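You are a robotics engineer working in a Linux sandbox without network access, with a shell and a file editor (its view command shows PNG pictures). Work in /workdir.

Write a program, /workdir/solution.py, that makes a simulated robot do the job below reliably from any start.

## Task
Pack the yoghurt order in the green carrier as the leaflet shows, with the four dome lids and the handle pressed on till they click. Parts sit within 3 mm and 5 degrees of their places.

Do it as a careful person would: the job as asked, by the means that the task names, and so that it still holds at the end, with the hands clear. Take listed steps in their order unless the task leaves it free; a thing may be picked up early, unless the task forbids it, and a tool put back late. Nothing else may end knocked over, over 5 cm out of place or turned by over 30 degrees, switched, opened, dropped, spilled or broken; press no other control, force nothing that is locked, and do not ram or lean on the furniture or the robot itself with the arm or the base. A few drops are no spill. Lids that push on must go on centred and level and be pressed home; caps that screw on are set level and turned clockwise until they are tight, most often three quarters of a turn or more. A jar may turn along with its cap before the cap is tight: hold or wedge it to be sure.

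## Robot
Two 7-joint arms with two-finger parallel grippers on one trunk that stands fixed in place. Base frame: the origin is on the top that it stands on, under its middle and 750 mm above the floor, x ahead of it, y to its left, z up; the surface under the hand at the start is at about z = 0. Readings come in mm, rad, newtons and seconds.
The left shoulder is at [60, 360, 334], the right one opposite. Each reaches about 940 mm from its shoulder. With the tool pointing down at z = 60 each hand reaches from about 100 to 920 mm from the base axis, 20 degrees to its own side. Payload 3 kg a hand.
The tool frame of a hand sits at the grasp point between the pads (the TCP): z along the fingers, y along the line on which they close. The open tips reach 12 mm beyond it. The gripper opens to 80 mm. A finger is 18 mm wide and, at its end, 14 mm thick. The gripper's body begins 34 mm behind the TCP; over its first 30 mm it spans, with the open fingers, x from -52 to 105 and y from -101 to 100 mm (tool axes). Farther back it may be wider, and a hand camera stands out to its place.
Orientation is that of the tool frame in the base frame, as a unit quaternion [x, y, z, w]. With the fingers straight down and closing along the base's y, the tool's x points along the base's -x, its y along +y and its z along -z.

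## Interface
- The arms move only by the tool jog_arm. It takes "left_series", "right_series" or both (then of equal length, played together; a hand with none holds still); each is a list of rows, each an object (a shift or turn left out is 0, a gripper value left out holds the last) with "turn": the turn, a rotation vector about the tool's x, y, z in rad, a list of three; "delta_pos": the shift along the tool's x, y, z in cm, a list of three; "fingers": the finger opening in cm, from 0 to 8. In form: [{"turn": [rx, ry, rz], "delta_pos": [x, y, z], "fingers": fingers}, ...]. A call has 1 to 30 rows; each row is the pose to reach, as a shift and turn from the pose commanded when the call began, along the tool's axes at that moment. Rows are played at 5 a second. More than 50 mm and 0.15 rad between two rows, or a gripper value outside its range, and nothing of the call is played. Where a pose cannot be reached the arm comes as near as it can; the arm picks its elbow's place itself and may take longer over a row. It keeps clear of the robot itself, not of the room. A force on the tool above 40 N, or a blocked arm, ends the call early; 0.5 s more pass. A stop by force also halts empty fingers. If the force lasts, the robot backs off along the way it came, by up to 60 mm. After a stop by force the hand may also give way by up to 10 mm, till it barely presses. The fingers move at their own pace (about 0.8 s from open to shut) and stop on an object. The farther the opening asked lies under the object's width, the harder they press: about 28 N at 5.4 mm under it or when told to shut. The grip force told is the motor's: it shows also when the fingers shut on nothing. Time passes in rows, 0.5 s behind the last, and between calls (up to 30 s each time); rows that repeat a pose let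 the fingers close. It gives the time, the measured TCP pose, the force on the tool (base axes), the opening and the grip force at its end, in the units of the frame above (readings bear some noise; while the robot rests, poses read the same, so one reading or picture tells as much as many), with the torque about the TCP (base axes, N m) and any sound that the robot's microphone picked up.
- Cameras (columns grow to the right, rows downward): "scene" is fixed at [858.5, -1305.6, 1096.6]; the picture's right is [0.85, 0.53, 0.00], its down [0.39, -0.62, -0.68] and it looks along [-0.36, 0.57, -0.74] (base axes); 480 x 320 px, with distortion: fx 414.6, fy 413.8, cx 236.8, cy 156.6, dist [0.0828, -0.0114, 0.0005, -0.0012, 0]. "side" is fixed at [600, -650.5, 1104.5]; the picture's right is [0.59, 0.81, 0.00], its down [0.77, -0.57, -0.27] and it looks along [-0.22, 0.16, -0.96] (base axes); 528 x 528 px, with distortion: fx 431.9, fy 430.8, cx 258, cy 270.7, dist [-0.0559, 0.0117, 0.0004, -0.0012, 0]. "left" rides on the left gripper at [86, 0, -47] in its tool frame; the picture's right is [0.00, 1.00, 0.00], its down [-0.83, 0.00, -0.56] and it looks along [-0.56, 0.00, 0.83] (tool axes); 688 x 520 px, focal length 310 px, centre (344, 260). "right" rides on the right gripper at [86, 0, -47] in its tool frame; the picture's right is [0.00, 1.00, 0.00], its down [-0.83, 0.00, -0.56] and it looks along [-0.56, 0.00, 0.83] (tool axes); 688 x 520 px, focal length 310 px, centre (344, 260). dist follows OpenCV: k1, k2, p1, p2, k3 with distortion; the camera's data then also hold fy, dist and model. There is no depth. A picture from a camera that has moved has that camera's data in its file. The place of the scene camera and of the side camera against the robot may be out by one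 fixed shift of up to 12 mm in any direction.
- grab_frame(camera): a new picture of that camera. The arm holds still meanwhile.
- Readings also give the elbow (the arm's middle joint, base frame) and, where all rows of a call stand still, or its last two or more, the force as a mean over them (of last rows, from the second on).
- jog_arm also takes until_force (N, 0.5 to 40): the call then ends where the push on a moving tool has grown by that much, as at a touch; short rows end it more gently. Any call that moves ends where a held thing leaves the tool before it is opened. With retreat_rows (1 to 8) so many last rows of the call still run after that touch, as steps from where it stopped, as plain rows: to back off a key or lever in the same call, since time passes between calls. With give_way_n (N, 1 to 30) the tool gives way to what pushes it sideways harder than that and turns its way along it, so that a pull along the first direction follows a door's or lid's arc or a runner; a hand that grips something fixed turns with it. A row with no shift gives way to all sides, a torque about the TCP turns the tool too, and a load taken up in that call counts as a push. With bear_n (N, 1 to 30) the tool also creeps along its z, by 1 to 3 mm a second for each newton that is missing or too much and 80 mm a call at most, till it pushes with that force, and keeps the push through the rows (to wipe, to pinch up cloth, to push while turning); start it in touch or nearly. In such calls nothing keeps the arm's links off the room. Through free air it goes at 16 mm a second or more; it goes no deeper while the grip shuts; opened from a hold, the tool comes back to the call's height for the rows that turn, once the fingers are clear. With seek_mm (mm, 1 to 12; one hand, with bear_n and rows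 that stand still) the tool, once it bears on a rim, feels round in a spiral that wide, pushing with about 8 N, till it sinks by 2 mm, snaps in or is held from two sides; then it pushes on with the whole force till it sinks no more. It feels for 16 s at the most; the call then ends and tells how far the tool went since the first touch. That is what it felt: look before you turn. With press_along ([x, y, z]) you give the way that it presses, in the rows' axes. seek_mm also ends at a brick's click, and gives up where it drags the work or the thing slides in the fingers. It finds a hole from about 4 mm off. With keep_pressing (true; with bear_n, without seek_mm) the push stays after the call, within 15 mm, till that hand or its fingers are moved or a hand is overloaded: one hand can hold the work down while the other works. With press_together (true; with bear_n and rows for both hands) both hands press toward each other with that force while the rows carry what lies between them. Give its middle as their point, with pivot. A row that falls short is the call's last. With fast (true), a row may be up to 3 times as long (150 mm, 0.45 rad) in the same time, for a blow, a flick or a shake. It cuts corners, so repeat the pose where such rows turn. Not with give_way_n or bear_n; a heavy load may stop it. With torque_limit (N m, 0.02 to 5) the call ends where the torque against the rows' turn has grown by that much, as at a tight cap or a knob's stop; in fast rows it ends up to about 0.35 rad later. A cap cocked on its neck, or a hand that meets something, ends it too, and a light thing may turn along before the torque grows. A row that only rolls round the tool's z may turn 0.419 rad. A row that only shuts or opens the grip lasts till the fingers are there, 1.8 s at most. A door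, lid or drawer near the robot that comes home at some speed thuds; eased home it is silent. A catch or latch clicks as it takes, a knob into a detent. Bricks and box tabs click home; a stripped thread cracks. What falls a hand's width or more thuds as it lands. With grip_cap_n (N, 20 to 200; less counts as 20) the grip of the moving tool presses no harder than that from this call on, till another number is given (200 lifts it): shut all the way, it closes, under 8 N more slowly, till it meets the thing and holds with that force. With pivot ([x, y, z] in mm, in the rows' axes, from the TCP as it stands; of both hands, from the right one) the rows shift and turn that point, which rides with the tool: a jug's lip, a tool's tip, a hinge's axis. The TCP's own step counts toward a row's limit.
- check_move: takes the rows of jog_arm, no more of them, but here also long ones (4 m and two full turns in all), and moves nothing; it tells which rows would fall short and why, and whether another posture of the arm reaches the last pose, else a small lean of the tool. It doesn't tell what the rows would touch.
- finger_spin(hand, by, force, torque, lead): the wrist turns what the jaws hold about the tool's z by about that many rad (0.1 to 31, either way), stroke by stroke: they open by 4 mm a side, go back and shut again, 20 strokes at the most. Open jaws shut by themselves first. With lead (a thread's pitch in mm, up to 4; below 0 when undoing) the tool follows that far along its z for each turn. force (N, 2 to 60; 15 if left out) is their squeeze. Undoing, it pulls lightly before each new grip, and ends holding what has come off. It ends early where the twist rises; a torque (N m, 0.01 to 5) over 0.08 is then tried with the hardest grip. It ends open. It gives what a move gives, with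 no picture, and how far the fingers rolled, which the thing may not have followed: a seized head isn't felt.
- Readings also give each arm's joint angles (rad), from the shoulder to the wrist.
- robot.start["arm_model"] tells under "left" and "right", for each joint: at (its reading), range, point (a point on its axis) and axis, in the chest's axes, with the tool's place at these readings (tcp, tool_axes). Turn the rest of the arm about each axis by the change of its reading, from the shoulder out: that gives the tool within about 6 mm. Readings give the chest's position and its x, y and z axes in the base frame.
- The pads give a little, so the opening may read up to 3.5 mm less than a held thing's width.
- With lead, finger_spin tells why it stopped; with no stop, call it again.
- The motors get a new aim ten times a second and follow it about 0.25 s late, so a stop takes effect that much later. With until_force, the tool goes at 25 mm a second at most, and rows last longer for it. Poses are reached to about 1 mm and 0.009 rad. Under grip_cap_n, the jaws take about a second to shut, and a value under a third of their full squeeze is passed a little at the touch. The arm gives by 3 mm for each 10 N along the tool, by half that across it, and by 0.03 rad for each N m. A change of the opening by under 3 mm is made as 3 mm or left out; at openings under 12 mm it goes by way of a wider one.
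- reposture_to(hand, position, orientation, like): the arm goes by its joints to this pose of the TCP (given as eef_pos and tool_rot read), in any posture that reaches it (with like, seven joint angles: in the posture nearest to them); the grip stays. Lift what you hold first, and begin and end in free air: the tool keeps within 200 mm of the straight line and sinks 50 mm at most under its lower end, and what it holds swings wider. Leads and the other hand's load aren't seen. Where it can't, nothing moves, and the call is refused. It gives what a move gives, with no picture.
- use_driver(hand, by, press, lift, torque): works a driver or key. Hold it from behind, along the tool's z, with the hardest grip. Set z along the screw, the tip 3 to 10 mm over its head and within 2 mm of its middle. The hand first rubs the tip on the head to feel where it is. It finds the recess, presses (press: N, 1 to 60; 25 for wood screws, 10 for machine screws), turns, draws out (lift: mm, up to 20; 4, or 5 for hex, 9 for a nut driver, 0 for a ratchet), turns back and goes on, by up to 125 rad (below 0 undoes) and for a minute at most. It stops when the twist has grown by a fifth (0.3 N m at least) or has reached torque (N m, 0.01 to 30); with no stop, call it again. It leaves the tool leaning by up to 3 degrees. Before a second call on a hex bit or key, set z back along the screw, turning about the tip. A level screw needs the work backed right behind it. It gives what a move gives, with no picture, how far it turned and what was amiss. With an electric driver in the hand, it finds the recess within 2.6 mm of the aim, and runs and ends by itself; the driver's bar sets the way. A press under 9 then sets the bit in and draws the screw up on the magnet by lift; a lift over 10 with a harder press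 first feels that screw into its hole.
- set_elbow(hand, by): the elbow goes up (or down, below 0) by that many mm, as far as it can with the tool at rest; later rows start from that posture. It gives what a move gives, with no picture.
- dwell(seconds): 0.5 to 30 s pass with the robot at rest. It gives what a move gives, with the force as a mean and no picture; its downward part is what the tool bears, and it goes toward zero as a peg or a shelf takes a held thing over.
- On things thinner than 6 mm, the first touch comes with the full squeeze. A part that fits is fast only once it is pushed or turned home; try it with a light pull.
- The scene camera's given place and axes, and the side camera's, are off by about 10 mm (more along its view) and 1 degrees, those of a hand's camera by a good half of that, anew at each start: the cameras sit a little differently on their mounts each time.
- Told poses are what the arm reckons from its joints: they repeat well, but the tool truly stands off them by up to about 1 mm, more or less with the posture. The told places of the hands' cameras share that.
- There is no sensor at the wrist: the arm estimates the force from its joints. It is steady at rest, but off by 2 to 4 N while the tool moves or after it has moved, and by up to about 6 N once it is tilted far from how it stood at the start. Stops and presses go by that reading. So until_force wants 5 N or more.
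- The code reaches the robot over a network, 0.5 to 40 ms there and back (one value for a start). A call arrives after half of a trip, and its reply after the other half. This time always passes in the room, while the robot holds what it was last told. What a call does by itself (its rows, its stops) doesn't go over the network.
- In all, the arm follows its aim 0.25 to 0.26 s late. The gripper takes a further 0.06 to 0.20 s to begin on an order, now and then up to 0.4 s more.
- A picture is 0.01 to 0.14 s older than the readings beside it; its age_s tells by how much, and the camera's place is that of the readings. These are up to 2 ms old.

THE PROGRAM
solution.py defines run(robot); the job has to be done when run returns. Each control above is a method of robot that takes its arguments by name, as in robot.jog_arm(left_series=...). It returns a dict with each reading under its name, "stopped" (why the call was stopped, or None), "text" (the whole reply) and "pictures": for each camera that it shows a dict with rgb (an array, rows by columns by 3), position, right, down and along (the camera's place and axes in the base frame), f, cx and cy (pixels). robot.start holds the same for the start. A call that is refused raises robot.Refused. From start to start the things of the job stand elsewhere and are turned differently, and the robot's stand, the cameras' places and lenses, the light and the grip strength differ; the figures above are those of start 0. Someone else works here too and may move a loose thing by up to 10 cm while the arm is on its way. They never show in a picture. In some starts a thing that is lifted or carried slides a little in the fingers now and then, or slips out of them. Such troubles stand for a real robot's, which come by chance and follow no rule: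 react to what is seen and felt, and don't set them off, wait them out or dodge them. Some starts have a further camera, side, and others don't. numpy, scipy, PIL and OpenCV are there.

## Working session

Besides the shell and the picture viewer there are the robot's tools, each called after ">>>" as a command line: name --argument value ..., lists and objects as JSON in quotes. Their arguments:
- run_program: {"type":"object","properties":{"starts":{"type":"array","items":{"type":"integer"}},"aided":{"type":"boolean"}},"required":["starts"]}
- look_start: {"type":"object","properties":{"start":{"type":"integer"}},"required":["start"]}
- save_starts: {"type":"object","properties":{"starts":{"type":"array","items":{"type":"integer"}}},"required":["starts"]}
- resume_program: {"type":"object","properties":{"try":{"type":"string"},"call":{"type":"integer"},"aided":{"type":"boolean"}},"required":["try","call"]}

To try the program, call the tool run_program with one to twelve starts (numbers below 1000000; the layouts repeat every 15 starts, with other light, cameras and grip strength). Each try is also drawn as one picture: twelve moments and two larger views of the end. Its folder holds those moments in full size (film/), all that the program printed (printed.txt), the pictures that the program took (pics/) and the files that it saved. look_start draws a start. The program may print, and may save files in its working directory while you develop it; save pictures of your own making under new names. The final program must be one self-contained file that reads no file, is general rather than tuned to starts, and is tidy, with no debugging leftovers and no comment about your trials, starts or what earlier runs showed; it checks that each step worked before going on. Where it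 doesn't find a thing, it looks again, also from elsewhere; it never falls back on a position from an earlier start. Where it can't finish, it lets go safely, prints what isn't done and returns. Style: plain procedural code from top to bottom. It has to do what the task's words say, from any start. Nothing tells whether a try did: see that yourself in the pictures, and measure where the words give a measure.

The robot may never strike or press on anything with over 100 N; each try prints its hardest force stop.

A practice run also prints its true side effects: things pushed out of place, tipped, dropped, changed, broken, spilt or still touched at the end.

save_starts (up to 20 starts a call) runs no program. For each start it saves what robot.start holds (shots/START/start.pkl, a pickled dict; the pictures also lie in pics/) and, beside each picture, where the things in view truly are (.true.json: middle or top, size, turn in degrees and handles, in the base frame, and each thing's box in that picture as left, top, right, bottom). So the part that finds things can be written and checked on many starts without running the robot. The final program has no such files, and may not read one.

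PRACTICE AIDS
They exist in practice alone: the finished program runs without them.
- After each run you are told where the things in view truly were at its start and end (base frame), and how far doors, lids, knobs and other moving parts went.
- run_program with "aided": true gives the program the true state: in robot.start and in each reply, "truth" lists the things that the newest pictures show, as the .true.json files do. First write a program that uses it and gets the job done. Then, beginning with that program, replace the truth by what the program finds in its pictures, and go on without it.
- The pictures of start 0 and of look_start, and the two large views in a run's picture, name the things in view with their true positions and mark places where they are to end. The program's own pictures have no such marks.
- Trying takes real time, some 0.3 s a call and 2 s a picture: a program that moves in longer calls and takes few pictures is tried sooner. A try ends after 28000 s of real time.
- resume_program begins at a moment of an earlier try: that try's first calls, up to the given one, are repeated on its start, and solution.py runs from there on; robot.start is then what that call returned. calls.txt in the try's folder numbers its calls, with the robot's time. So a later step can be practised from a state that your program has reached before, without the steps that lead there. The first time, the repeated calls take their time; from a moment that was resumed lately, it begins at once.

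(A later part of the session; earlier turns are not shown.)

```bash
cd /workdir && ls && ls dev | head -120 && python3 dev/dg.py 33 | head -80
```

```text
__pycache__
data
dev
pics
runs
shots
solution.py
src
start0
truth_all.txt
base0.py
build.sh
cal0.pkl
cal0.py
cal1.pkl
cal1.py
dg.py
dry.py
e1.py
e2.py
e3.py
final_a.py
ik.py
ik0.py
join.py
kin.py
lg.sh
lint.py
map.py
mont.py
off.py
p.py
pk.py
prof.py
rack.py
rect.py
res.py
rv.py
side.py
st.py
survey.py
sv.py
t1.py
t10.py
t11.py
t12.py
t13.py
t14.py
t15.py
t16.py
t17.py
t18.py
t19.py
t2.py
t20.py
t21.py
t22.py
t23.py
t24.py
t25.py
t26.py
t27.py
t28.py
t29.py
t3.py
t30.py
t31.py
t32.py
t33.py
t34.py
t4.py
t40.py
t41.py
t42.py
t43.py
t44.py
t45.py
t46.py
t47.py
t48.py
t49.py
t5.py
t50.py
t51.py
t52.py
t53.py
t54.py
t55.py
t56.py
t57.py
t58.py
t59.py
t6.py
t60.py
t61.py
t62.py
t63.py
t64.py
t65.py
t66.py
t67.py
t68.py
t69.py
t7.py
t70.py
t71.py
t72.py
t73.py
t74.py
t75.py
t76.py
t8.py
t80.py
t81.py
t82.py
t83.py
t84.py
t85.py
t86.py
t87.py
t88.py
t9.py
wrap.py
x1.py
x2.py
x3.py
x4.py
x5.py
x6.py
x7.py
== 033_start215
  c65 v28 pot: PLAN pot None [234. -563.4 38.1] 0.60 cost 23.69 lean 60.00 w 54 drop 0 False
  c79 v32 pot: ! row 9 FORCE None [-5.3 -0.2 -10.8]
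  c79 v32 pot: set aside [264.5 -716.2 34. ] 84.08
  c87 v35 pot: PLAN pot None [265.3 -715.4 37.5] 82.30 cost 22.96 lean -90.00 w 54 drop 0 False
  c111 v38 pot: bring None
  c111 v38 pot: bring None
  c112 v38 pot: ! row 25 FORCE None [0.9 26.4 -49. ]
  c112 v38 pot: LOST 46.10 16.70 [384.7 -685.9 55.7]
  refusals 21
== 033_start216
  c72 v32 pot: PLAN pot None [255. -529.6 38.6] 0.19 cost 22.99 lean 60.00 w 54 drop 0 False
  c88 v36 pot: ! row 8 FORCE None [-4.2 0.4 -10.9]
  c88 v36 pot: set aside [472.1 -267.6 33.8] 84.17
  c96 v39 pot: PLAN pot None [470. -271.3 36.4] 82.25 cost 17.24 lean 120.00 w 54 drop 0 False
  c109 v43 pot: ! row 7 FORCE None [8.1 -0.2 -10.2]
  c109 v43 pot: set aside [170.2 -520.2 26. ] 83.21
  c241 v98 pot: PLAN pot (-45, 45) [169.5 -519.5 25.6] 80.38 cost 24.06 lean 135.00 w 54 drop 0 False
  c256 v102 pot: ! row 7 FORCE None [10.5 0.2 -7.8]
  c256 v102 pot: set aside [312. -667.8 35.1] 83.99
  c264 v105 pot: PLAN pot (-45, 45) [312. -667. 36.6] 82.80 cost 6.57 lean 60.00 w 54 drop 8 True
== 033_start217
  c49 v20 pot: PLAN pot None [230.5 -618.6 38.4] 0.36 cost 20.98 lean 50.00 w 54 drop 0 False
  c64 v24 pot: ! row 8 FORCE None [-6.6 -0. -9. ]
  c64 v24 pot: set aside [488.4 -204.3 33.3] 84.21
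  c73 v27 pot: rack 0.75 107 [-5.6 -1.2 0.2]
  c73 v27 pot: PLAN pot None [488.2 -203. 36.2] 82.18 cost 17.25 lean 120.00 w 54 drop 0 False
  c82 v30 pot: bring None
  c82 v30 pot: bring None
  c82 v30 pot: bring None
  c83 v30 pot: ! row 14 FORCE None [22.3 -9. -29.1]
  c83 v30 pot: LOST 48.40 19.80 [507.5 -196.1 37.7]
  c168 v66 pot: held 0.15 0.63 114 [6.6 0.4 1.2] [0.1 17.3 0. ] 54.50 19.90 err [-0.3 2.3 1.2] tilt 18 SLID
== 033_start221
  c55 v24 pot: PLAN pot None [220.6 -459.3 38.6] 0.83 cost 21.46 lean 60.00 w 54 drop 0 False
  c70 v28 pot: ! row 8 FORCE None [-4. 0.2 -10. ]
  c70 v28 pot: set aside [536.1 -427.8 32.9] 84.19
  c78 v31 pot: PLAN pot None [528.6 -428.3 39.4] 82.34 cost 14.08 lean 105.00 w 54 drop 0 False
  c81 v32 pot: see 0.58 154 [0.5 1.3 -4.7] 81.29 err [1.1 1. 1.7] tilt 82
  c92 v35 pot: ! row 7 FORCE None [3.9 0.2 -11.6]
  c92 v35 pot: set aside [179.4 -619.9 25.2] 82.77
  c179 v73 pot: held 0.10 0.64 88 [2.6 3. 1.1] [-3.8 6.9 -1.1] 55.60 21.20 err [-0.9 1.1 2.2] tilt 9 SLID
  c206 v82 pot: PLAN pot (-45, -45) [178.4 -623.9 25.3] 79.31 cost 22.39 lean -100.00 w 54 drop 0 False
  c216 v84 pot: SLIP pot [166.8 -634.4 68.6] 46.80
  c216 v84 pot: ! row 4 (right hand): the held thing left the tool None [7.8 -0.2 21.7]
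  c216 v84 pot: LOST 46.80 0.00 [166.8 -634.4 68.6]
  c230 v89 pot: PLAN pot (-45, -45) [180.4 -616.3 25.8] 86.15 cost 22.39 lean 105.00 w 54 drop 0 False
  c240 v92 pot: SLIP pot [393.4 -682.5 99.3] 37.20
  c240 v92 pot: ! stopped (right hand): the held thing left the tool None [6.1 1.4 2.4]
  c240 v92 pot: LOST 37.20 0.00 [393.4 -682.5 99.3]
  c252 v97 pot: PLAN pot (-45, -45) [383.5 -686.5 37.4] 82.65 cost 5.00 lean 50.00 w 54 drop 0 True
  c257 v98 pot: see 0.53 111 [-0.8 -0.8 -4. ] 82.15 err [-0.3 -0.3 0.4] tilt 82
== 033_start222
  c104 v38 pot: no plan pot
  c110 v41 pot: PLAN pot (-45, -45) [122.2 -515.4 28.3] 1.16 cost 11.09 lean 60.00 w 54 drop 8 True
== 033_start223
  c58 v24 pot: PLAN pot None [193.3 -733.5 37.4] 0.43 cost 20.33 lean 50.00 w 54 drop 0 False
  c74 v28 pot: ! row 7 FORCE None [-6.9 -0.2 -10.8]
  c74 v28 pot: set aside [487.9 -156.1 34.9] 84.23
  c83 v31 pot: PLAN pot None [487. -155. 35.9] 82.67 cost 26.44 lean 105.00 w 54 drop 0 False
  c99 v35 pot: ! row 7 FORCE None [4.2 -0.1 -12. ]
  c99 v35 pot: set aside [131.5 -540.1 25.7] 82.93
  c109 v38 pot: carrier 0.62 836 [-39.9 -31.3 0. ]
  c166 v64 pot: PLAN pot None [131.5 -530.9 25.9] 79.49 cost 37.72 lean -75.00 w 54 drop 0 False
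  c184 v68 pot: ! row 8 FORCE None [1.6 0.3 -12.4]
  c184 v68 pot: set aside [487.9 -156.5 34.5] 84.25
  refusals 2
== 033_start224
== 033_start226
  c55 v24 pot: PLAN pot None [132.9 -494.5 29.7] 0.07 cost 26.20 lean 60.00 w 54 drop 0 False
  c65 v27 pot: held 0.25 0.66 42 [2.6 -0. -4.3] [-0. -0. -0.] 56.30 20.80 err [-0.6 0.2 -0.1] tilt 0
  c72 v28 pot: ! row 7 FORCE None [-5. -0.6 -13.2]
  c72 v28 pot: set aside [504. -172.9 36.2] 84.24
  c80 v31 pot: PLAN pot None [506.1 -170.3 37.2] 82.17 cost 26.04 lean -100.00 w 54 drop 0 False
  c89 v34 pot: held 0.39 0.48 97 [2.8 -0.1 -3.4] [0. 2.1 0.1] 49.10 20.80 err [0.2 1.1 0.5] tilt 82
  c102 v34 pot: bring None
  c102 v34 pot: bring None
  c103 v34 pot: ! row 20 FORCE None [33.1 8.9 -82. ]
  c103 v34 pot: LOST 49.10 20.60 [461.8 -605.5 88.9]
  c178 v68 pot: held 0.38 0.63 105 [2.6 0. -3.8] [-0.1 0. -0.1] 57.50 16.40 err [0.6 0.9 0.9] tilt 0
```

```bash
cd /workdir && cat dev/x7.py && cat dev/build.sh && cat dev/lg.sh && cat src/k_job.py
```

```text
# practice harness: lay a pot near the arm's foot, then begin afresh; stops after the pots
_move_out=move_out_hemmed_parts;_spare=spare_goals
def move_out_hemmed_parts(world):
    global spare_goals
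    r=np.random.default_rng(int(abs(world['mount'][0,3])*1e4))
    near=lambda p:min(things_of(world,'pot'),key=lambda t:norm(centre(t)[:2]-p[:2]))
    part=min([t for t in things_of(world,'pot') if tilt(t['pose'])<30],key=lambda t:centre(t)[0])
    spare_goals=lambda w,p:[g for g in _spare(w,p) if g['cost']>0]
    plan=plan_transfer(world,part,spare_goals(world,part),70)
    if plan is None: print('cannot lay');return
    at=plan['place']['pose'][:3,3];carry_out(world,plan);part=near(at)
    edge=things_of(world,'rack')[0]['pose'][0,3]-65;plan=None;world['doubt']=1.5
    for y in range(-440,-640,-20):
        pose=shift(edge-42,y,25)@turn(Z,np.pi+r.normal(0,.2))@turn(Y,np.radians(83))@shift(z=-30)
        P=carried(pose,SURFACES['pot'])
        if min(gap_to(o,P) for o in world['things'] if o is not part)<6 or norm(P[:,:2]-SHOULDER[:2]).min()<85: continue
        goals=[dict(poses=pose@turn(Z,[0,np.pi,.26,-.26,np.pi+.26,np.pi-.26]),cost=0)]
        plan=plan_transfer(world,part,goals,55)
        if plan: break
    if plan is None: print('no place');return
    spare_goals=lambda w,p:goals
    trace('ARRANGE',pose[:3,3]);carry_out(world,plan);spare_goals=_spare
    print('laid at',centre(near(pose[:3,3])),tilt(near(pose[:3,3])['pose']))
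    look_at(world,(400,-400,20),375,0,30)
    world.update(things=[],floor=160,doubt=0,refused=[]);refresh_obstacles(world);trace('AFRESH')
    take_stock(world);print('hemmed',[(t['kind'],centre(t)) for t in hemmed_in(world)])
    _move_out(world)
_pack=pack
def pack(world):
    global STEPS
    keep=STEPS;STEPS=STEPS[:1];_pack(world)
cd /workdir
if [ "$1" = final ]; then cat src/[a-y]_*.py | grep -v '^ *trace(' | python3 dev/join.py > solution.py
else cat src/[a-y]_*.py dev/wrap.py $1 > solution.py; fi
python3 -m py_compile solution.py
# lg.sh run start [from to] : log without views
sed -n "${3:-1},${4:-\$}p" /workdir/runs/$(printf %03d $1)_start$2/log.txt | awk '/   view /{v=v" "$NF;next}{if(v!=""){n=split(v,a," ");printf "[v%s%s] ",a[1],(n>1?"-"a[n]:"");v=""};print}' | sed 's/ *stopped in row//; s/(right hand): the force on the tool changed by as much as was asked; the commanded pose now *l*/FORCE/; s/np.float64//g; s/  */ /g; s/\[ /[/g' | cut -c1-${W:-170}
# ---------------------------------------------------------------- the job


def move_out_hemmed_parts(world):
    """Moves parts out of tight places while the empty carrier still leaves room for the hand."""
    for doubt in (0, 1.5, 3, 3):
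        parts = hemmed_in(world)
        if not parts:
            break
        world["doubt"] = doubt
        plans = [plan_transfer(world, part, spare_goals(world, part), 55) for part in parts]
        if any(plans):
            carry_out(world, min(filter(None, plans), key=lambda plan: plan["cost"]))


def pack(world):
    """Goes through the leaflet's steps. Seats near the arm's foot are hardest, so they come first."""
    for step in STEPS:
        for kind, seat in sorted(step, key=lambda item: norm(seat_pose(world, item[1])[:2, 3] - SHOULDER[:2])):
            for attempt in range(9):
                if open_seats(world, [(kind, seat)]) and world["vain_searches"] < 3:
                    world["doubt"] = attempt / 2
                    transfer(world, kind, seat)
        if open_seats(world, step):
            return


def raise_hands(world):
    """Takes both hands up and out of the way, and tells whether they are."""
    glide(world, shift(z=max(330 - world["aim"][Z, 3], 0)) @ world["aim"])
    glide(world, shift(x=max(300 - world["aim"][X, 3], 0)) @ world["aim"])
    return park_left_arm(world)


def run(robot):
    world = dict(
        robot=robot,
        reading=robot.start,  # the robot's last reply
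        things=[],  # what has been found: each with its kind, its pose and, once it sits in one, its seat
        held=None,  # the part in the right hand
        floor=160,  # the level to stay above; high until the table has been seen
        clicks=0,
        doubt=0,  # grows with each failed try; plans then vary, and may come nearer to the robot itself
        vain_searches=0,
        refused=[],  # postures that the robot would not go to
        balance=np.ones(3),  # takes the light's cast out of a colour
        random=np.random.default_rng(0),
    )
    world["aim"] = tool_pose(world)
    refresh_obstacles(world)
    try:
        if raise_hands(world) and take_stock(world):
            move_out_hemmed_parts(world)
            pack(world)
            look_at(world, centre(things_of(world, "carrier")[0]), 380, 0, 34)  # takes the hand clear
    except robot.Refused as refusal:
        print("The robot refused a move:", refusal)
        world["aim"] = tool_pose(world)
        free_hand(world)
    left = [kind for step in STEPS for kind, _ in open_seats(world, step)]
    print("Not packed: " + ", ".join(left) if left else "The order is packed.")
```

```bash
cd /workdir && cat src/j_do.py
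```

```text
# ---------------------------------------------------------------- taking and placing a part

TOUCH = 8  # the force that counts as a touch, in N
PRESSES = (22, 30)  # the forces to try in turn till a part clicks
HANDOVER = shift(540, -75, 300) @ turn(X, -np.pi / 2) @ turn(Z, np.pi / 2)  # a part's pose between the two hands


def holds(world):
    if world["held"] is None or world["reading"]["right_finger_force"] < 1.5:
        return False
    width = world["grip"]["width"]
    return 0.75 * width - 1 < finger_gap(world) < width + 6


def let_go(world, gap, height):
    set_fingers(world, gap)
    world["held"] = None
    glide(world, raised(world["aim"], height), 15, until_force=20)
    refresh_obstacles(world)


def see_held(world, view):
    """Measures how the part sits in the fingers, where it may slide and turn. A lid goes oval there."""
    part, bare, tool = world["held"], [dict(view, held=[])], view["tool"]
    if not is_flat(world["grip"]):
        squash = max(1 - finger_gap(world) / 59, 0) * (part["kind"] == "lid")
        shape = np.diag([1 + 0.18 * squash, 1 - squash, 1, 1])
        rock, bias = (2, 1) if part["kind"] in PLATES else (0.7, 1.4)
        poses = tool @ turn(Y, np.radians([0, 5, -5, 10, -10, 18, -18])) @ world["in_hand"] @ shape
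        before = scored(world, dict(part, pose=poses[0]), bare, [])
        seen = fit(world, before, bare, [1.5, 0.5, 1.5, rock, 2, rock], tool, [])
        slid = best_fit(world, part, poses, bare, [3, 0.6, 3, rock, 3.5, rock], tool, [])
        if slid["score"] * min(slid["points"] / (seen["points"] + 1), 1) > bias * seen["score"] + 0.03:
            seen = slid
        seen["pose"] = seen["pose"] @ np.linalg.inv(shape)
        trace("held", before["score"], seen["score"], seen["points"], *turned(np.linalg.inv(view["tool"]) @ seen["pose"], world["in_hand"], part), finger_gap(world), world["reading"]["right_finger_force"], truth(world, seen), "SLID" * (seen is slid))
        if seen["points"] > 14 and seen["score"] > max(0.3, before["score"] + 0.12 * (part["kind"] in PLATES)):
            world["in_hand"] = np.linalg.inv(tool) @ seen["pose"]
    part["pose"] = tool @ world["in_hand"]
    trace("   in hand", truth(world, part))


def is_flat(grip):
    """Whether a grip is on the faces of a flat part, so that the camera sees the part edge-on."""
    return grip["width"] < 10


def pick(world, plan):
    """Takes a part and lifts it, and tells whether it is in the hand."""
    part, grip = plan["part"], plan["grip"]
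    part["pose"] = plan["tool"] @ np.linalg.inv(grip["pose"])
    set_fingers(world, grip["opening"])
    if not travel(world, plan["joints"]):
        return False
    for height in (32, 0):
        view = look(world)
        if block_of(part):
            follow(world, block_of(part), [view])
        seen = fit(world, part, [view], [0, 0.7, 0, 0.7, 0, 0.3] if is_flat(grip) else small_spread(part))
        trace("see", seen["score"], seen["points"], centre(seen) - centre(part), tilt(seen["pose"]), truth(world, seen))
        if part["kind"] == "lid" and height:
            inverse = fit(world, dict(part, pose=part["pose"] @ flipped("lid")), [view], [4, 4, 4, 10, 10, 0])
            if inverse["score"] > max(seen["score"] + 0.05, LEAST_SCORE["lid"]):
                trace("other way up", inverse["score"], tilt(inverse["pose"]))
                part.update(inverse)
                return False
        if not is_there(world, seen, [view], 0.5 if part["kind"] in PLATES else 0.8):
            let_go(world, grip["opening"], 5 if height else HOVER - 32)
            return False
        part.update(seen)
        target = raised(part["pose"] @ grip["pose"], height)
        glide(world, target, 8, until_force=TOUCH + 2)
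        if norm(between(world["aim"], target)[0]) > 4:
            let_go(world, grip["opening"], 40)
            return False
    if "feels" in grip:
        glide(world, shift(z=-11) @ target, 1, until_force=TOUCH - 2)
        trace("felt", tool_pose(world)[Z, 3] - target[Z, 3], world["reading"]["right_contact_force"])
    set_fingers(world, 0)
    world.update(held=part, grip=grip, in_hand=np.linalg.inv(world["aim"]) @ part["pose"])
    trace("gripped", finger_gap(world), world["reading"]["right_finger_force"])
    if not holds(world):
        let_go(world, grip["opening"], HOVER)
        return False
    part.pop("seat", None)
    refresh_obstacles(world)
    glide(world, raised(world["aim"], HOVER), 12)
    trace("lifted", finger_gap(world), world["reading"]["right_finger_force"])
    if holds(world):
        see_held(world, look(world))
    return holds(world)


def bring(world, goals):
    """Carries the held part till it hovers over a goal, and gives the plan for setting it there."""
    for _ in range(4):
        plan = plan_place(world, world["held"], dict(world["grip"], pose=np.linalg.inv(world["in_hand"])), goals, 45)
        trace("bring", plan and (round(plan["cost"], 1), plan["drop"], plan["joints"]))
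        if plan and travel(world, plan["joints"]) and holds(world):
            return dict(plan, in_hand=world["in_hand"])
        if plan is None or not holds(world):
            break
        glide(world, shift(z=30) @ world["aim"], 10, until_force=2 * TOUCH)
        world["doubt"] += 2
    return None


def aim_at_seat(world, seat, view):
    """Where the view puts a seat: in the carrier, or on what is packed below it."""
    pose = seat_pose(world, seat)
    below = [thing for thing in world["things"] if thing.get("seat", ())[:3] == seat[:3]]
    if below:
        top = max(below, key=lambda thing: thing["seat"][3])
        seen = fit(world, top, [view], [1, 1, 0.5, 0, 0, 0])
        trace("below", seen["score"], seen["points"], centre(seen) - centre(top), (top["pose"] - pose)[:2, 3])
        if seen["score"] > 0.3 and seen["points"] > 25:
            top["pose"] = seen["pose"]
        pose[:2, 3] = top["pose"][:2, 3]
    return pose


def line_up(world, plan, height, nudge=0):
    """Looks at the held part and its seat, and moves it to a height over the seat.

    A nudge is an angle by which the part's foot is swung. Gives the tool's pose for the part to be
    home; None if the part or the seat's block is gone, or if the part has turned since the plan was made.
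    """
    view = look(world)
    if not holds(world):
        return None
    see_held(world, view)
    if not follow(world, block_of(plan["goal"]), [view]) or norm(between(plan["in_hand"], world["in_hand"])[1]) > 0.1:
        return None
    stance = np.linalg.inv(plan["goal"]["poses"][0]) @ plan["pose"]
    target = aim_at_seat(world, plan["goal"]["seat"], view) @ stance @ np.linalg.inv(turn(Y, nudge) @ world["in_hand"])
    glide(world, shift(z=height) @ target, 8, until_force=TOUCH + 2)
    return target


def push_home(world, target, clicking):
    """Lowers the held part into its seat, and tells whether it went all the way, or else clicked."""
    clicks = world["clicks"]
    glide(world, shift(z=3 * clicking) @ target, 2.5, until_force=TOUCH)
    trace("inserted", tool_pose(world)[Z, 3] - target[Z, 3], world["reading"]["right_contact_force"], finger_gap(world))
    if not clicking:
        return tool_pose(world)[Z, 3] - target[Z, 3] < 4.5 and holds(world)
    for force in PRESSES:
        if world["clicks"] == clicks and tool_pose(world)[Z, 3] - target[Z, 3] < (12 if force == PRESSES[0] else 6):
            glide(world, shift(z=-force / 2 - 3) @ target, 1, until_force=force)
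            trace("pressed", force, tool_pose(world)[Z, 3] - target[Z, 3], world["reading"]["right_contact_force"], finger_gap(world))
            glide(world, tool_pose(world), 3)
    return world["clicks"] > clicks


def insert(world, plan):
    """Puts the held part into its seat, and tells whether it went home. A flat part may have to feel for its slot."""
    kind = world["held"]["kind"]
    entry = SEAT_DEPTH[kind] - plan["drop"] + 6
    nudges = [0, 0]
    if kind in PLATES:
        step = 3.5 / world["grip"]["pose"][Z, 3]
        nudges += [side * angle for angle in np.arange(step, 0.3 if is_flat(world["grip"]) else 1.5 * step, step)
                   for side in (1, -1)]
    if line_up(world, plan, entry) is None:
        return False
    for nudge in nudges:
        target = line_up(world, plan, entry, nudge)
        if target is None:
            return False
        if push_home(world, target, kind in CLICKING and block_of(plan["goal"]) == "carrier"):
            world["held"]["pose"] = shift(z=-plan["drop"]) @ target @ turn(Y, nudge) @ world["in_hand"]
            return True
        glide(world, shift(z=entry + 4) @ target, 6)
    return False


def sits_in(world, part, seat):
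    off = between(seat_pose(world, seat), part["pose"])[0]
    slack = 4.5 if part["kind"] in PLATES else 3
    return norm(off[:2]) < slack and abs(off[Z]) < slack and tilt(part["pose"]) < 5


def confirm(world, part, seat):
    """Looks whether a part that was let go sits in its seat."""
    for second_look in (False, True):
        views = look_around(world, centre(part), STEEP) if second_look else [look(world)]
        if views and follow(world, seat[0], views):
            seen = fit(world, part, views, small_spread(part))
            trace("confirm", seen["score"], seen["points"], between(seat_pose(world, seat), seen["pose"])[0], tilt(seen["pose"]), truth(world, seen))
            if is_there(world, seen, views) and sits_in(world, seen, seat):
                part["pose"][:2, 3] = seen["pose"][:2, 3]
                return True
    return False


def set_aside(world):
    """Sets the held part down on the mat or in the rack, if it can."""
    part = world["held"]
    plan = bring(world, spare_goals(world, part))
    if plan and block_of(plan["goal"]):
        seat_held(world, plan["goal"]["seat"])
    elif plan:
        see_held(world, look(world))
        target = plan["pose"] @ np.linalg.inv(world["in_hand"])
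        glide(world, shift(z=8) @ target, 8, until_force=TOUCH + 2)
        if glide(world, shift(z=-12) @ target, 1.5, until_force=TOUCH - 2):
            glide(world, shift(z=HOVER) @ target, 8)
        else:
            part["pose"] = tool_pose(world) @ world["in_hand"]
            trace("set aside", centre(part), tilt(part["pose"]))
            let_go(world, world["grip"]["opening"], HOVER)


def drag_clear(world, part):
    """Draws a lying flat part out to where there is more room, with the shut fingers pressed on it."""
    plan = plan_drag(world, part)
    set_fingers(world, 0)
    if plan and travel(world, plan["joints"]):
        trace("drag", centre(part), plan["way"])
        if glide(world, plan["tool"], 8, until_force=TOUCH + 2):
            glide(world, shift(z=-15) @ plan["tool"], 1, until_force=TOUCH - 2)
            glide(world, shift(z=-2.5) @ world["aim"], 2)
            trace("bearing", tool_pose(world)[:3, 3], world["reading"]["right_contact_force"])
            glide(world, shift(*plan["way"]) @ world["aim"], 5, until_force=3 * TOUCH)
            part["pose"] = shift(*(tool_pose(world) - plan["tool"])[:2, 3]) @ part["pose"]
        glide(world, shift(z=HOVER) @ world["aim"], 12)


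def hand_over(world, grip):
    """Lets the left hand take the held part by a grip, and tells whether it has it."""
    part = world["held"]
    joints, _ = best_posture(world, HANDOVER[None] @ np.linalg.inv(world["in_hand"]))
    if joints is None or not travel(world, joints) or not holds(world):
        return False
    see_held(world, look(world))
    taking = part["pose"] @ turn(Z, -np.pi / 2) @ grip["pose"]
    set_fingers(world, grip["opening"], "left")
    if glide_left(world, taking @ shift(z=-70)) and glide_left(world, taking, 6, until_force=TOUCH + 2):
        set_fingers(world, 0, "left")
        trace("left grip", world["reading"]["left_finger_gap"], finger_gap(world))
        if world["reading"]["left_finger_gap"] > 0.7 * grip["width"]:
            set_fingers(world, world["grip"]["opening"])
            world["held"] = None
        else:
            set_fingers(world, grip["opening"], "left")
    glide_left(world, taking @ shift(z=-170), 20)
    return world["held"] is None


def turn_over(world):
    """Hands a part that is held by its foot to the left hand, which stands it upright on the mat."""
    part = world["held"]
    grip = grips(dict(part, pose=np.eye(4)))[0]
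    tools = [shift(*spot, MAT_TOP) @ turn(Z, yaw) @ grip["pose"] for spot in spare_spots(world, part, LEFT_SHOULDER)
             for yaw in (0, -0.5, 0.5, -1) if norm(spot - LEFT_SHOULDER[:2]) < 750]
    tools = [tool for tool in tools if hand_room(tool, hand_boxes(grip["opening"]), world["cloud"], 0) > 12]
    trace("turn over", len(tools))
    if tools and hand_over(world, grip):
        look_at(world, (400, -750, 20), 375, 0, 30)
        for tool in tools[:5]:
            if glide_left(world, shift(z=220) @ tool, 25):
                break
        down = tool_pose(world, "left")
        down[Z, 3] = tool[Z, 3]
        glide_left(world, shift(z=15) @ down, 20, until_force=TOUCH + 4)
        glide_left(world, shift(z=-12) @ down, 1.5, until_force=TOUCH - 2)
        part["pose"] = tool_pose(world, "left") @ np.linalg.inv(grip["pose"])
        set_fingers(world, grip["opening"], "left")
    park_left_arm(world)


def seat_held(world, seat):
    """Puts the held part into a seat and lets go, and tells whether it sits there."""
    part = world["held"]
    for _ in range(3):
        place = bring(world, [seat_goal(world, part["kind"], seat)])
        if place and insert(world, place):
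            let_go(world, world["grip"]["width"] + LOOSE, place["hover"])
            clicked = part["kind"] in CLICKING and seat[0] == "carrier"
            if clicked or confirm(world, part, seat):
                part["seat"] = seat
            break
        if not place or not holds(world):
            break
        glide(world, shift(z=HOVER) @ world["aim"], 8)
        look_again(world, seat_pose(world, seat)[:3, 3], seat[0])
    return "seat" in part


def free_hand(world):
    """Lowers what the hand still holds till it touches, and lets go. That part, or one that fell, counts as missing."""
    part = world["held"]
    if holds(world):
        glide(world, shift(z=-world["aim"][Z, 3]) @ world["aim"], 5, until_force=TOUCH)
    if part:
        trace("LOST", finger_gap(world), world["reading"]["right_finger_force"], tool_pose(world)[:3, 3])
        part["pose"] = tool_pose(world) @ world["in_hand"]
        let_go(world, world["grip"]["opening"], 20)
        forget(world, part)


def carry_out(world, plan, seat=None):
    """Takes a part and puts it into the seat, if the plan leads there; or else turns it over or sets it aside."""
    part = plan["part"]
    trace("PLAN", part["kind"], seat and seat[1:3], centre(part), tilt(part["pose"]), "cost", plan["cost"], "lean", np.degrees(np.arctan2(plan["grip"]["pose"][Z, X], -plan["grip"]["pose"][Z, Z])), "w", plan["grip"]["width"], "feels" * ("feels" in plan["grip"]), "drop", plan.get("place", {}).get("drop"), bool(seat) and "place" in plan and plan["place"]["goal"].get("seat") == seat)
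    if pick(world, plan):
        if "place" not in plan:
            turn_over(world)
        elif block_of(plan["place"]["goal"]) == "carrier" and seat_held(world, seat):
            return
        for _ in range(3):
            if holds(world):
                set_aside(world)
    free_hand(world)
    look_again(world, centre(part), part["kind"])


def transfer(world, kind, seat):
    """One try at filling a seat. Without a plan for that, the hand makes room or looks again."""
    plan = plan_next(world, kind, seat)
    if plan:
        carry_out(world, plan, seat)
        return
    trace("no plan", kind)
    parts = sorted(unpacked(world, kind), key=lambda part: "seat" in part)
    if parts and kind in PLATES and tilt(parts[0]["pose"]) > 55 and world["doubt"] > 0:
        drag_clear(world, parts[0])
    look_again(world, centre(parts[0]) if parts else seat_pose(world, seat)[:3, 3], kind)
```

```bash
cd /workdir && cat src/d_move.py && grep -n "ARRANGE\|AFRESH" runs/033_start226/log.txt runs/033_start215/log.txt runs/033_start217/log.txt
```

```text
# ---------------------------------------------------------------- moving


def note(world, reply):
    """Keeps a reply's readings, and tells whether its move ran to the end."""
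    world["reading"] = reply
    world["clicks"] += "snap" in str(reply.get("heard", ""))
    shift_off, turn_off = between(world["aim"], tool_pose(world))
    arrived = not reply["stopped"] and norm(shift_off) < 2.5 and norm(turn_off) < 0.025
    sprung = not reply["stopped"] and norm(np.array(reply["right_contact_force"])) > 7
    if not arrived and not sprung:
        world["aim"] = tool_pose(world)
    return arrived


def tool_pose(world, hand="right"):
    pose = shift(*world["reading"][hand + "_eef_pos"])
    pose[:3, :3] = Rotation.from_quat(world["reading"][hand + "_tool_rot"]).as_matrix()
    return pose


def finger_gap(world):
    return world["reading"]["right_finger_gap"]


def straight_rows(start, end, step):
    move, spin = between(start, end)
    count = int(min(max(norm(move) / step, norm(spin) / 0.12), 29)) + 1
    return [{"delta_pos": list(move * i / count / 10), "turn": list(spin * i / count)}
            for i in range(1, count + 1)]


def glide(world, target, step=25, **options):
    """Moves the tool along a straight line, and tells whether it got there."""
    rows = straight_rows(world["aim"], target, step)
    world["aim"] = target
    return note(world, world["robot"].jog_arm(right_series=rows, **options))


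def set_fingers(world, gap, hand="right"):
    note(world, world["robot"].jog_arm(**{hand + "_series": [{"fingers": gap / 10}] * 2}, grip_cap_n=20))


def reposture(world, hand, tool, joints):
    return world["robot"].reposture_to(hand=hand, position=list(tool[:3, 3]), like=list(joints),
                                       orientation=list(Rotation.from_matrix(tool[:3, :3]).as_quat()))


def swing(world, joints):
    """Moves the arm by its joints, and tells whether it got there. The robot may refuse the way."""
    tool = arm_frames(joints)[3]
    reply = reposture(world, "right", tool, joints)
    world["aim"] = tool
    return note(world, reply)


def travel(world, goal):
    """Takes the arm through free air to a posture, and tells whether it got there."""
    for straight in (True, False, False):
        way = find_way(world, goal, straight)
        with suppress(world["robot"].Refused):
            return way is not None and all(swing(world, joints) for joints in way)
    world["refused"].append(goal)
    return False


def glide_left(world, target, step=40, **options):
    """Moves the left tool along a straight line, and tells whether it got there."""
    note(world, world["robot"].jog_arm(left_series=straight_rows(tool_pose(world, "left"), target, step), **options))
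    shift_off, turn_off = between(tool_pose(world, "left"), target)
    trace("left", shift_off, turn_off * 57, np.array(world["reading"]["left_joint angles"]))
    return norm(shift_off) < 4 and norm(turn_off) < 0.05


def park_left_arm(world):
    """Takes the left hand up and away to its own side, and tells whether it is out of the way."""
    rest = shift(*(LEFT_SHOULDER - SHOULDER)) @ arm_frames(LEFT_REST)[3]
    glide_left(world, shift(z=350 - tool_pose(world, "left")[Z, 3]) @ tool_pose(world, "left"))
    glide_left(world, rest)
    with suppress(world["robot"].Refused):
        note(world, reposture(world, "left", rest, LEFT_REST))
    return tool_pose(world, "left")[Y, 3] > 250


runs/033_start226/log.txt:67: 148.3 c80 ARRANGE [ 183.1 -525.5   21.3]
runs/033_start226/log.txt:114: 240.3 c119 AFRESH
runs/033_start215/log.txt:72: 162.9 c87 ARRANGE [ 214.  -484.6   21.3]
runs/033_start215/log.txt:123: 254.7 c130 AFRESH
runs/033_start217/log.txt:60: 136.2 c73 ARRANGE [ 184.5 -512.9   21.3]
runs/033_start217/log.txt:85: 189.2 c97 AFRESH
```

```bash
cd /workdir && W=200 sh dev/lg.sh 33 226 60 116; echo ======; W=200 sh dev/lg.sh 33 215 70 124; echo =====; W=200 sh dev/lg.sh 33 217 58 86
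```

```text
 130.8 c70 in hand err [-0.3 -0. -0.5] tilt 86
 135.7 c72 ! 7 FORCE None [-5. -0.6 -13.2] 
 135.7 c72 set aside [504. -172.9 36.2] 84.24
[v29-31] 148.3 c80 rack 0.80 108 [-0.2 -0.2 -0.2]
 148.3 c80 ARRANGE [183.1 -525.5 21.3]
 148.3 c80 PLAN pot None [506.1 -170.3 37.2] 82.17 cost 26.04 lean -100.00 w 54 drop 0 False
[v32] 169.9 c83 see 0.65 127 [1.1 1.1 -2.5] 79.71 err [1.2 1.8 1.8] tilt 82
[v33] 171.8 c85 see 0.60 130 [-0.3 0.2 -0.5] 82.11 err [0.9 2. 1.2] tilt 82
 176.0 c87 gripped 49.10 20.90
 177.5 c88 lifted 49.10 20.80
[v34] 177.5 c89 held 0.39 0.48 97 [2.8 -0.1 -3.4] [0. 2.1 0.1] 49.10 20.80 err [0.2 1.1 0.5] tilt 82 
 177.5 c89 in hand err [0.2 1.1 0.5] tilt 82
 177.5 c89 bring ((20.5), 0, array([0.2, 0.5, -1.1, 2.7, -2.8, -0.5, -1.1]))
 180.1 c90 REFUSED it found no way there; nothing moved [-0.1 0.3 0.1 2.2 -0.9 0.7 -2.9] [0.7 0.7 -1. 2. -2.5 -0.5 -1.1]
 180.1 c90 REFUSED it found no way there; nothing moved [-0.1 0.3 0.1 2.2 -0.9 0.7 -2.9] [0.3 0.2 -0.9 2.5 -2.5 -0.4 -1.4]
 180.1 c90 REFUSED it found no way there; nothing moved [-0.1 0.3 0.1 2.2 -0.9 0.7 -2.9] [0.6 0.6 -1.2 2.3 -2.4 -0.5 -1.3]
 182.4 c91 bring ((21.3), 0, array([-0.8, 0.3, 0.1, 2.7, 2.7, -0.5, -0.1]))
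 186.1 c92 REFUSED it found no way there; nothing moved [-0.4 0.2 0.1 2.2 1. 0.2 -2.1] [-0.9 0.3 0.3 2.3 2.4 -0.5 -1. ]
 186.1 c92 REFUSED it found no way there; nothing moved [-0.4 0.2 0.1 2.2 1. 0.2 -2.1] [-1.4 0.2 0.8 2.4 2.5 -0.4 -1.7]
 186.1 c92 REFUSED it found no way there; nothing moved [-0.4 0.2 0.1 2.2 1. 0.2 -2.1] [-0.6 0.1 -0.1 2.7 2.7 -0.5 -0.2]
 188.2 c93 bring ((28.6), 0, array([-0.8, 0.3, 0.1, 2.7, 2.7, -0.5, -0.1]))
 188.2 c93 REFUSED it found no way there; nothing moved [-0.4 0.2 0.1 2.2 0.9 0.2 -2. ] [-1.4 0.2 0.7 2.4 2.6 -0.4 -1.4]
 189.5 c94 REFUSED it found no way there; nothing moved [-0.4 0.1 0. 2.3 0.9 0.2 -1.6] [-0.8 0.3 0.1 2.7 2.7 -0.5 -0.1]
 189.5 c94 REFUSED it found no way there; nothing moved [-0.4 0.1 0. 2.3 0.9 0.2 -1.6] [-0.9 0.1 0.2 2.6 2.6 -0.4 -0.9]
 191.3 c95 bring ((29.6), 0, array([0.2, 0.5, -1.1, 2.7, -2.8, -0.5, -1.1]))
 194.5 c96 REFUSED it found no way there; nothing moved [-0.5 0.2 -0.1 2.6 -0.8 -0.1 -1.6] [0.1 0.4 -0.8 2.1 -2.4 -0.5 0.1]
 194.5 c96 REFUSED it found no way there; nothing moved [-0.5 0.2 -0.1 2.6 -0.8 -0.1 -1.6] [0.1 0.3 -0.9 2.5 -2.7 -0.5 -0.5]
 194.5 c96 REFUSED it found no way there; nothing moved [-0.5 0.2 -0.1 2.6 -0.8 -0.1 -1.6] [0. 0.2 -0.6 2.5 -2.8 -0.5 -0.7]
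 196.8 c97 bring ((36.7), 0, array([-0.8, 0.3, 0.1, 2.7, 2.7, -0.5, -0.1]))
 196.8 c97 REFUSED it found no way there; nothing moved [-0.8 0.1 0.2 2.7 -0.5 0. -1.9] [-0.8 0.1 0.1 2.7 1.4 -0.3 -0.9]
 196.8 c97 REFUSED it found no way there; nothing moved [-0.8 0.1 0.2 2.7 -0.5 0. -1.9] [-1. 0.3 0.4 2.4 1.9 -0.4 -1.9]
 199.7 c98 REFUSED it found no way there; nothing moved [-0.9 0.1 0.3 2.6 0.8 -0. -1.8] [0.1 0.2 -0.7 2.5 2.6 -0.5 -1.3]
 201.4 c99 bring ((44.4), 0, array([0.2, 0.5, -1.1, 2.7, -2.8, -0.5, -1.1]))
 206.1 c100 REFUSED it found no way there; nothing moved [0.9 -0.6 -1.7 2.6 -1.4 0.3 -2.7] [0.2 0.5 -1.1 2.7 -2.8 -0.5 -1.1]
 207.3 c101 REFUSED it found no way there; nothing moved [0.8 -0.6 -1.5 2.6 -1.2 0.4 -2.8] [0.2 0.5 -1.1 2.7 -2.8 -0.5 -1.1]
 207.3 c101 REFUSED it found no way there; nothing moved [0.8 -0.6 -1.5 2.6 -1.2 0.4 -2.8] [0.8 0.5 -1.5 2.5 -2.3 -0.5 -1.2]
 209.0 c102 bring None
 209.0 c102 bring None
 215.7 c103 ! 20 FORCE None [33.1 8.9 -82. ] 
 215.7 c103 LOST 49.10 20.60 [461.8 -605.5 88.9]
[v35-37] 229.3 c113 carrier 0.70 772 [-0.1 -0.2 1. ]
[v38-39] 235.1 c117 cands pot [(0.51, 489, -595, 35, 82), (0.51, 489, -595, 35, 82)]
[v40] 240.3 c119 AFRESH
======
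[v35] 162.9 c87 carrier 0.76 401 [-0. -0.9 0.5]
 162.9 c87 ARRANGE [214. -484.6 21.3]
 162.9 c87 PLAN pot None [265.3 -715.4 37.5] 82.30 cost 22.96 lean -90.00 w 54 drop 0 False
[v36] 175.7 c90 see 0.56 129 [1.4 -0.7 -3. ] 83.83 err [1.7 -1.1 1.5] tilt 82
[v37] 177.6 c92 see 0.50 129 [-0.6 -0.1 -0.7] 84.44 err [1.1 -1.2 0.8] tilt 82
 181.3 c94 gripped 47.70 17.30
 182.9 c95 lifted 47.70 17.70
[v38] 182.9 c96 held 0.22 0.44 53 [-0.1 0.4 -0. ] [-0.1 -0.9 -0.2] 47.70 17.70 err [0.7 -1. 1.1] tilt 82 
 182.9 c96 in hand err [0.7 -1. 1.1] tilt 82
 182.9 c96 bring ((13.3), 0, array([-1.6, 0.2, 1.1, 2.8, 2.6, -0.4, 0.1]))
 186.2 c97 REFUSED it found no way there; nothing moved [0.3 0. -1.3 2.8 -0.6 0.4 -3.4] [-1.6 0.2 1.1 2.8 2.6 -0.4 0.1]
 186.2 c97 REFUSED it found no way there; nothing moved [0.3 0. -1.3 2.8 -0.6 0.4 -3.4] [-0.3 -0. -0.6 2.9 0.4 -0.1 -0.8]
 186.2 c97 REFUSED it found no way there; nothing moved [0.3 0. -1.3 2.8 -0.6 0.4 -3.4] [-1.4 0. 0.8 2.8 2.6 -0.3 -0.8]
 188.3 c98 bring ((15.4), 0, array([1.6, -0.2, -2.1, 2.8, 2.6, -0.4, 0.1]))
 188.3 c98 REFUSED it found no way there; nothing moved [0.2 -0.3 -1.3 2.7 -0.9 0.6 -3.2] [1.5 -0.1 -2. 2.8 2.5 -0.4 -0.1]
 188.3 c98 REFUSED it found no way there; nothing moved [0.2 -0.3 -1.3 2.7 -0.9 0.6 -3.2] [0.2 -0.1 -0.7 2.8 2.6 -0.3 -0.4]
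 191.1 c99 REFUSED it found no way there; nothing moved [0.3 -0.4 -1.1 2.7 -0.3 0.6 -2.3] [1.1 -0.2 -1.6 2.7 2.2 -0.4 -0.6]
 192.9 c100 bring ((21.2), 0, array([-1.6, 0.2, 1.1, 2.8, 2.6, -0.4, 0.1]))
 194.9 c101 REFUSED it found no way there; nothing moved [-0.1 -0.2 -0.7 2.5 0.5 0.6 -2.1] [-1.6 0.2 1.1 2.8 2.6 -0.4 0.1]
 197.5 c102 REFUSED it found no way there; nothing moved [-0.8 -0.1 0.1 2.7 1. 0.2 -0.8] [-1.6 0.2 1.1 2.8 2.6 -0.4 0.1]
 198.7 c103 REFUSED it found no way there; nothing moved [-0.9 -0.1 0.2 2.6 0.9 0.1 -0.6] [-1.6 0.2 1.1 2.8 2.6 -0.4 0.1]
 200.4 c104 bring ((26.0), 0, array([1.6, -0.2, -2.1, 2.8, 2.6, -0.4, 0.1]))
 200.4 c104 REFUSED it found no way there; nothing moved [-0.9 -0.2 0.2 2.7 0.7 0.2 -0.4] [1.6 -0.2 -2.1 2.8 2.6 -0.4 0.1]
 203.2 c105 REFUSED it found no way there; nothing moved [0.1 -0.1 -0.8 2.6 1.4 0.1 -0.3] [1.6 -0.2 -2.1 2.8 2.6 -0.4 0.1]
 203.2 c105 REFUSED it found no way there; nothing moved [0.1 -0.1 -0.8 2.6 1.4 0.1 -0.3] [1.3 -0.2 -1.9 2.7 2. -0.3 0.2]
 205.0 c106 bring ((30.0), 0, array([-1.6, 0.2, 1.1, 2.8, 2.6, -0.4, 0.1]))
 205.0 c106 REFUSED it found no way there; nothing moved [-0.1 -0.2 -0.6 2.7 0.9 0. 0.2] [-1.6 0.2 1.1 2.8 2.6 -0.4 0.1]
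 205.0 c106 REFUSED it found no way there; nothing moved [-0.1 -0.2 -0.6 2.7 0.9 0. 0.2] [-1.5 0.1 0.9 2.7 2.6 -0.4 -0.2]
 205.0 c106 REFUSED it found no way there; nothing moved [-0.1 -0.2 -0.6 2.7 0.9 0. 0.2] [-0.8 -0. 0.1 2.5 2.6 -0.3 -0.9]
 207.0 c107 bring ((38.7), 0, array([1.6, -0.2, -2.1, 2.8, 2.6, -0.4, 0.1]))
 207.0 c107 REFUSED it found no way there; nothing moved [-0.4 -0.3 -0.4 2.7 0.6 0.1 0.4] [1.6 -0.2 -2.1 2.8 2.6 -0.4 0.1]
 207.0 c107 REFUSED it found no way there; nothing moved [-0.4 -0.3 -0.4 2.7 0.6 0.1 0.4] [0.8 -0.4 -1.4 2.8 2.2 -0.5 -0.1]
 207.0 c107 REFUSED it found no way there; nothing moved [-0.4 -0.3 -0.4 2.7 0.6 0.1 0.4] [0.7 -0.4 -1.2 2.6 1.7 -0.4 -0. ]
 209.0 c108 bring ((43.0), 0, array([-1.6, 0.2, 1.1, 2.8, 2.6, -0.4, 0.1]))
 209.0 c108 REFUSED it found no way there; nothing moved [-0.5 -0.3 -0.3 2.7 0.5 0.2 0.5] [-1.6 0.2 1.1 2.8 2.6 -0.4 0.1]
 210.9 c109 REFUSED it found no way there; nothing moved [-1. -0.2 0.4 2.7 1. 0. 0.8] [-1.6 0.2 1.1 2.8 2.6 -0.4 0.1]
 212.4 c110 REFUSED it found no way there; nothing moved [-1.4 -0.2 0.8 2.8 0.8 0.1 1. ] [-1.6 0.2 1.1 2.8 2.6 -0.4 0.1]
 214.1 c111 bring None
 214.1 c111 bring None
 223.4 c112 ! 25 FORCE None [0.9 26.4 -49. ] 
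 223.4 c112 LOST 46.10 16.70 [384.7 -685.9 55.7]
[v39-41] 237.9 c122 carrier 0.72 482 [0. 0.5 -0.4]
[v42-43] 247.4 c127 cands pot [(0.4, 480, -743, 36, 83), (0.4, 480, -743, 36, 83)]
[v44] 254.7 c130 AFRESH
=====
[v27] 136.2 c73 rack 0.75 107 [-5.6 -1.2 0.2]
 136.2 c73 ARRANGE [184.5 -512.9 21.3]
 136.2 c73 PLAN pot None [488.2 -203. 36.2] 82.18 cost 17.25 lean 120.00 w 54 drop 0 False
[v28] 151.2 c76 see 0.59 159 [0.2 0.3 -1.8] 81.31 err [-0.6 1.3 1.5] tilt 82
[v29] 153.1 c78 see 0.57 155 [0.1 -0.1 -0.5] 81.41 err [-0.5 1.2 1. ] tilt 82
 157.3 c80 gripped 48.40 19.80
 158.8 c81 lifted 48.40 20.80
[v30] 158.8 c82 held 0.40 0.56 138 [-1.2 0.3 0.5] [-0.4 -0.2 0.6] 48.40 20.80 err [-0.7 1.2 0.3] tilt 82 
 158.8 c82 in hand err [-0.7 1.2 0.3] tilt 82
 158.8 c82 bring None
 158.8 c82 bring None
 158.8 c82 bring None
 162.6 c83 ! 14 FORCE None [22.3 -9. -29.1] 
 162.6 c83 LOST 48.40 19.80 [507.5 -196.1 37.7]
[v31-33] 171.1 c91 carrier 0.77 264 [-0.5 -0. -0.2]
 171.1 c91 rack 0.84 86 [-0.2 0.3 0. ]
[v34-35] 179.8 c95 cands pot [(0.57, 499, -191, 35, 82), (0.57, 499, -191, 35, 82)]
[v36] 189.2 c97 AFRESH
```

```bash
cd /workdir && ls runs/033_start226 && grep -n -i "force\b.*stop\|stopped" runs/033_start226/calls.txt | head -20; sed -n 95,112p runs/033_start226/calls.txt | cut -c1-260; cat runs/033_start226/printed.txt | tail -20 | cut -c1-300
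```

```text
calls.txt
film
film.png
log.txt
pics
printed.txt
solution.py
v000.pkl
v001.pkl
v002.pkl
v003.pkl
v004.pkl
v005.pkl
v006.pkl
v007.pkl
v008.pkl
v009.pkl
v010.pkl
v011.pkl
v012.pkl
v013.pkl
v014.pkl
v015.pkl
v016.pkl
v017.pkl
v018.pkl
v019.pkl
v020.pkl
v021.pkl
v022.pkl
v023.pkl
v024.pkl
v025.pkl
v026.pkl
v027.pkl
v028.pkl
v029.pkl
v030.pkl
v031.pkl
v032.pkl
v033.pkl
v034.pkl
v035.pkl
v036.pkl
v037.pkl
v038.pkl
v039.pkl
v040.pkl
v041.pkl
v042.pkl
v043.pkl
v044.pkl
v045.pkl
v046.pkl
v047.pkl
v048.pkl
v049.pkl
v050.pkl
v051.pkl
v052.pkl
v053.pkl
v054.pkl
v055.pkl
v056.pkl
v057.pkl
v058.pkl
v059.pkl
v060.pkl
v061.pkl
v062.pkl
v063.pkl
v064.pkl
v065.pkl
v066.pkl
v067.pkl
v068.pkl
v069.pkl
v070.pkl
v071.pkl
v072.pkl
v073.pkl
v074.pkl
v075.pkl
v076.pkl
v077.pkl
v078.pkl
v079.pkl
v080.pkl
v081.pkl
v082.pkl
v083.pkl
v084.pkl
v085.pkl
v086.pkl
v087.pkl
v088.pkl
v089.pkl
v090.pkl
v091.pkl
v092.pkl
v093.pkl
v094.pkl
v095.pkl
v096.pkl
v097.pkl
v098.pkl
v099.pkl
v100.pkl
v101.pkl
v102.pkl
v103.pkl
95 191.3 s jog_arm
96 194.5 s reposture_to
97 196.8 s jog_arm
98 199.7 s reposture_to
99 201.4 s jog_arm
100 206.1 s reposture_to
101 207.3 s reposture_to
102 209.0 s jog_arm
103 215.7 s jog_arm
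104 216.8 s jog_arm
105 218.1 s jog_arm
106 219.9 s reposture_to
107 222.0 s reposture_to
108 224.1 s reposture_to
109 224.1 s grab_frame
110 226.1 s reposture_to
111 226.1 s grab_frame
112 229.3 s reposture_to
laid at [ 380.7 -707.7   39.9] 0.34194723280255057
hemmed []
The order is packed.
t 532 real 638 views 104 elbow -26
```

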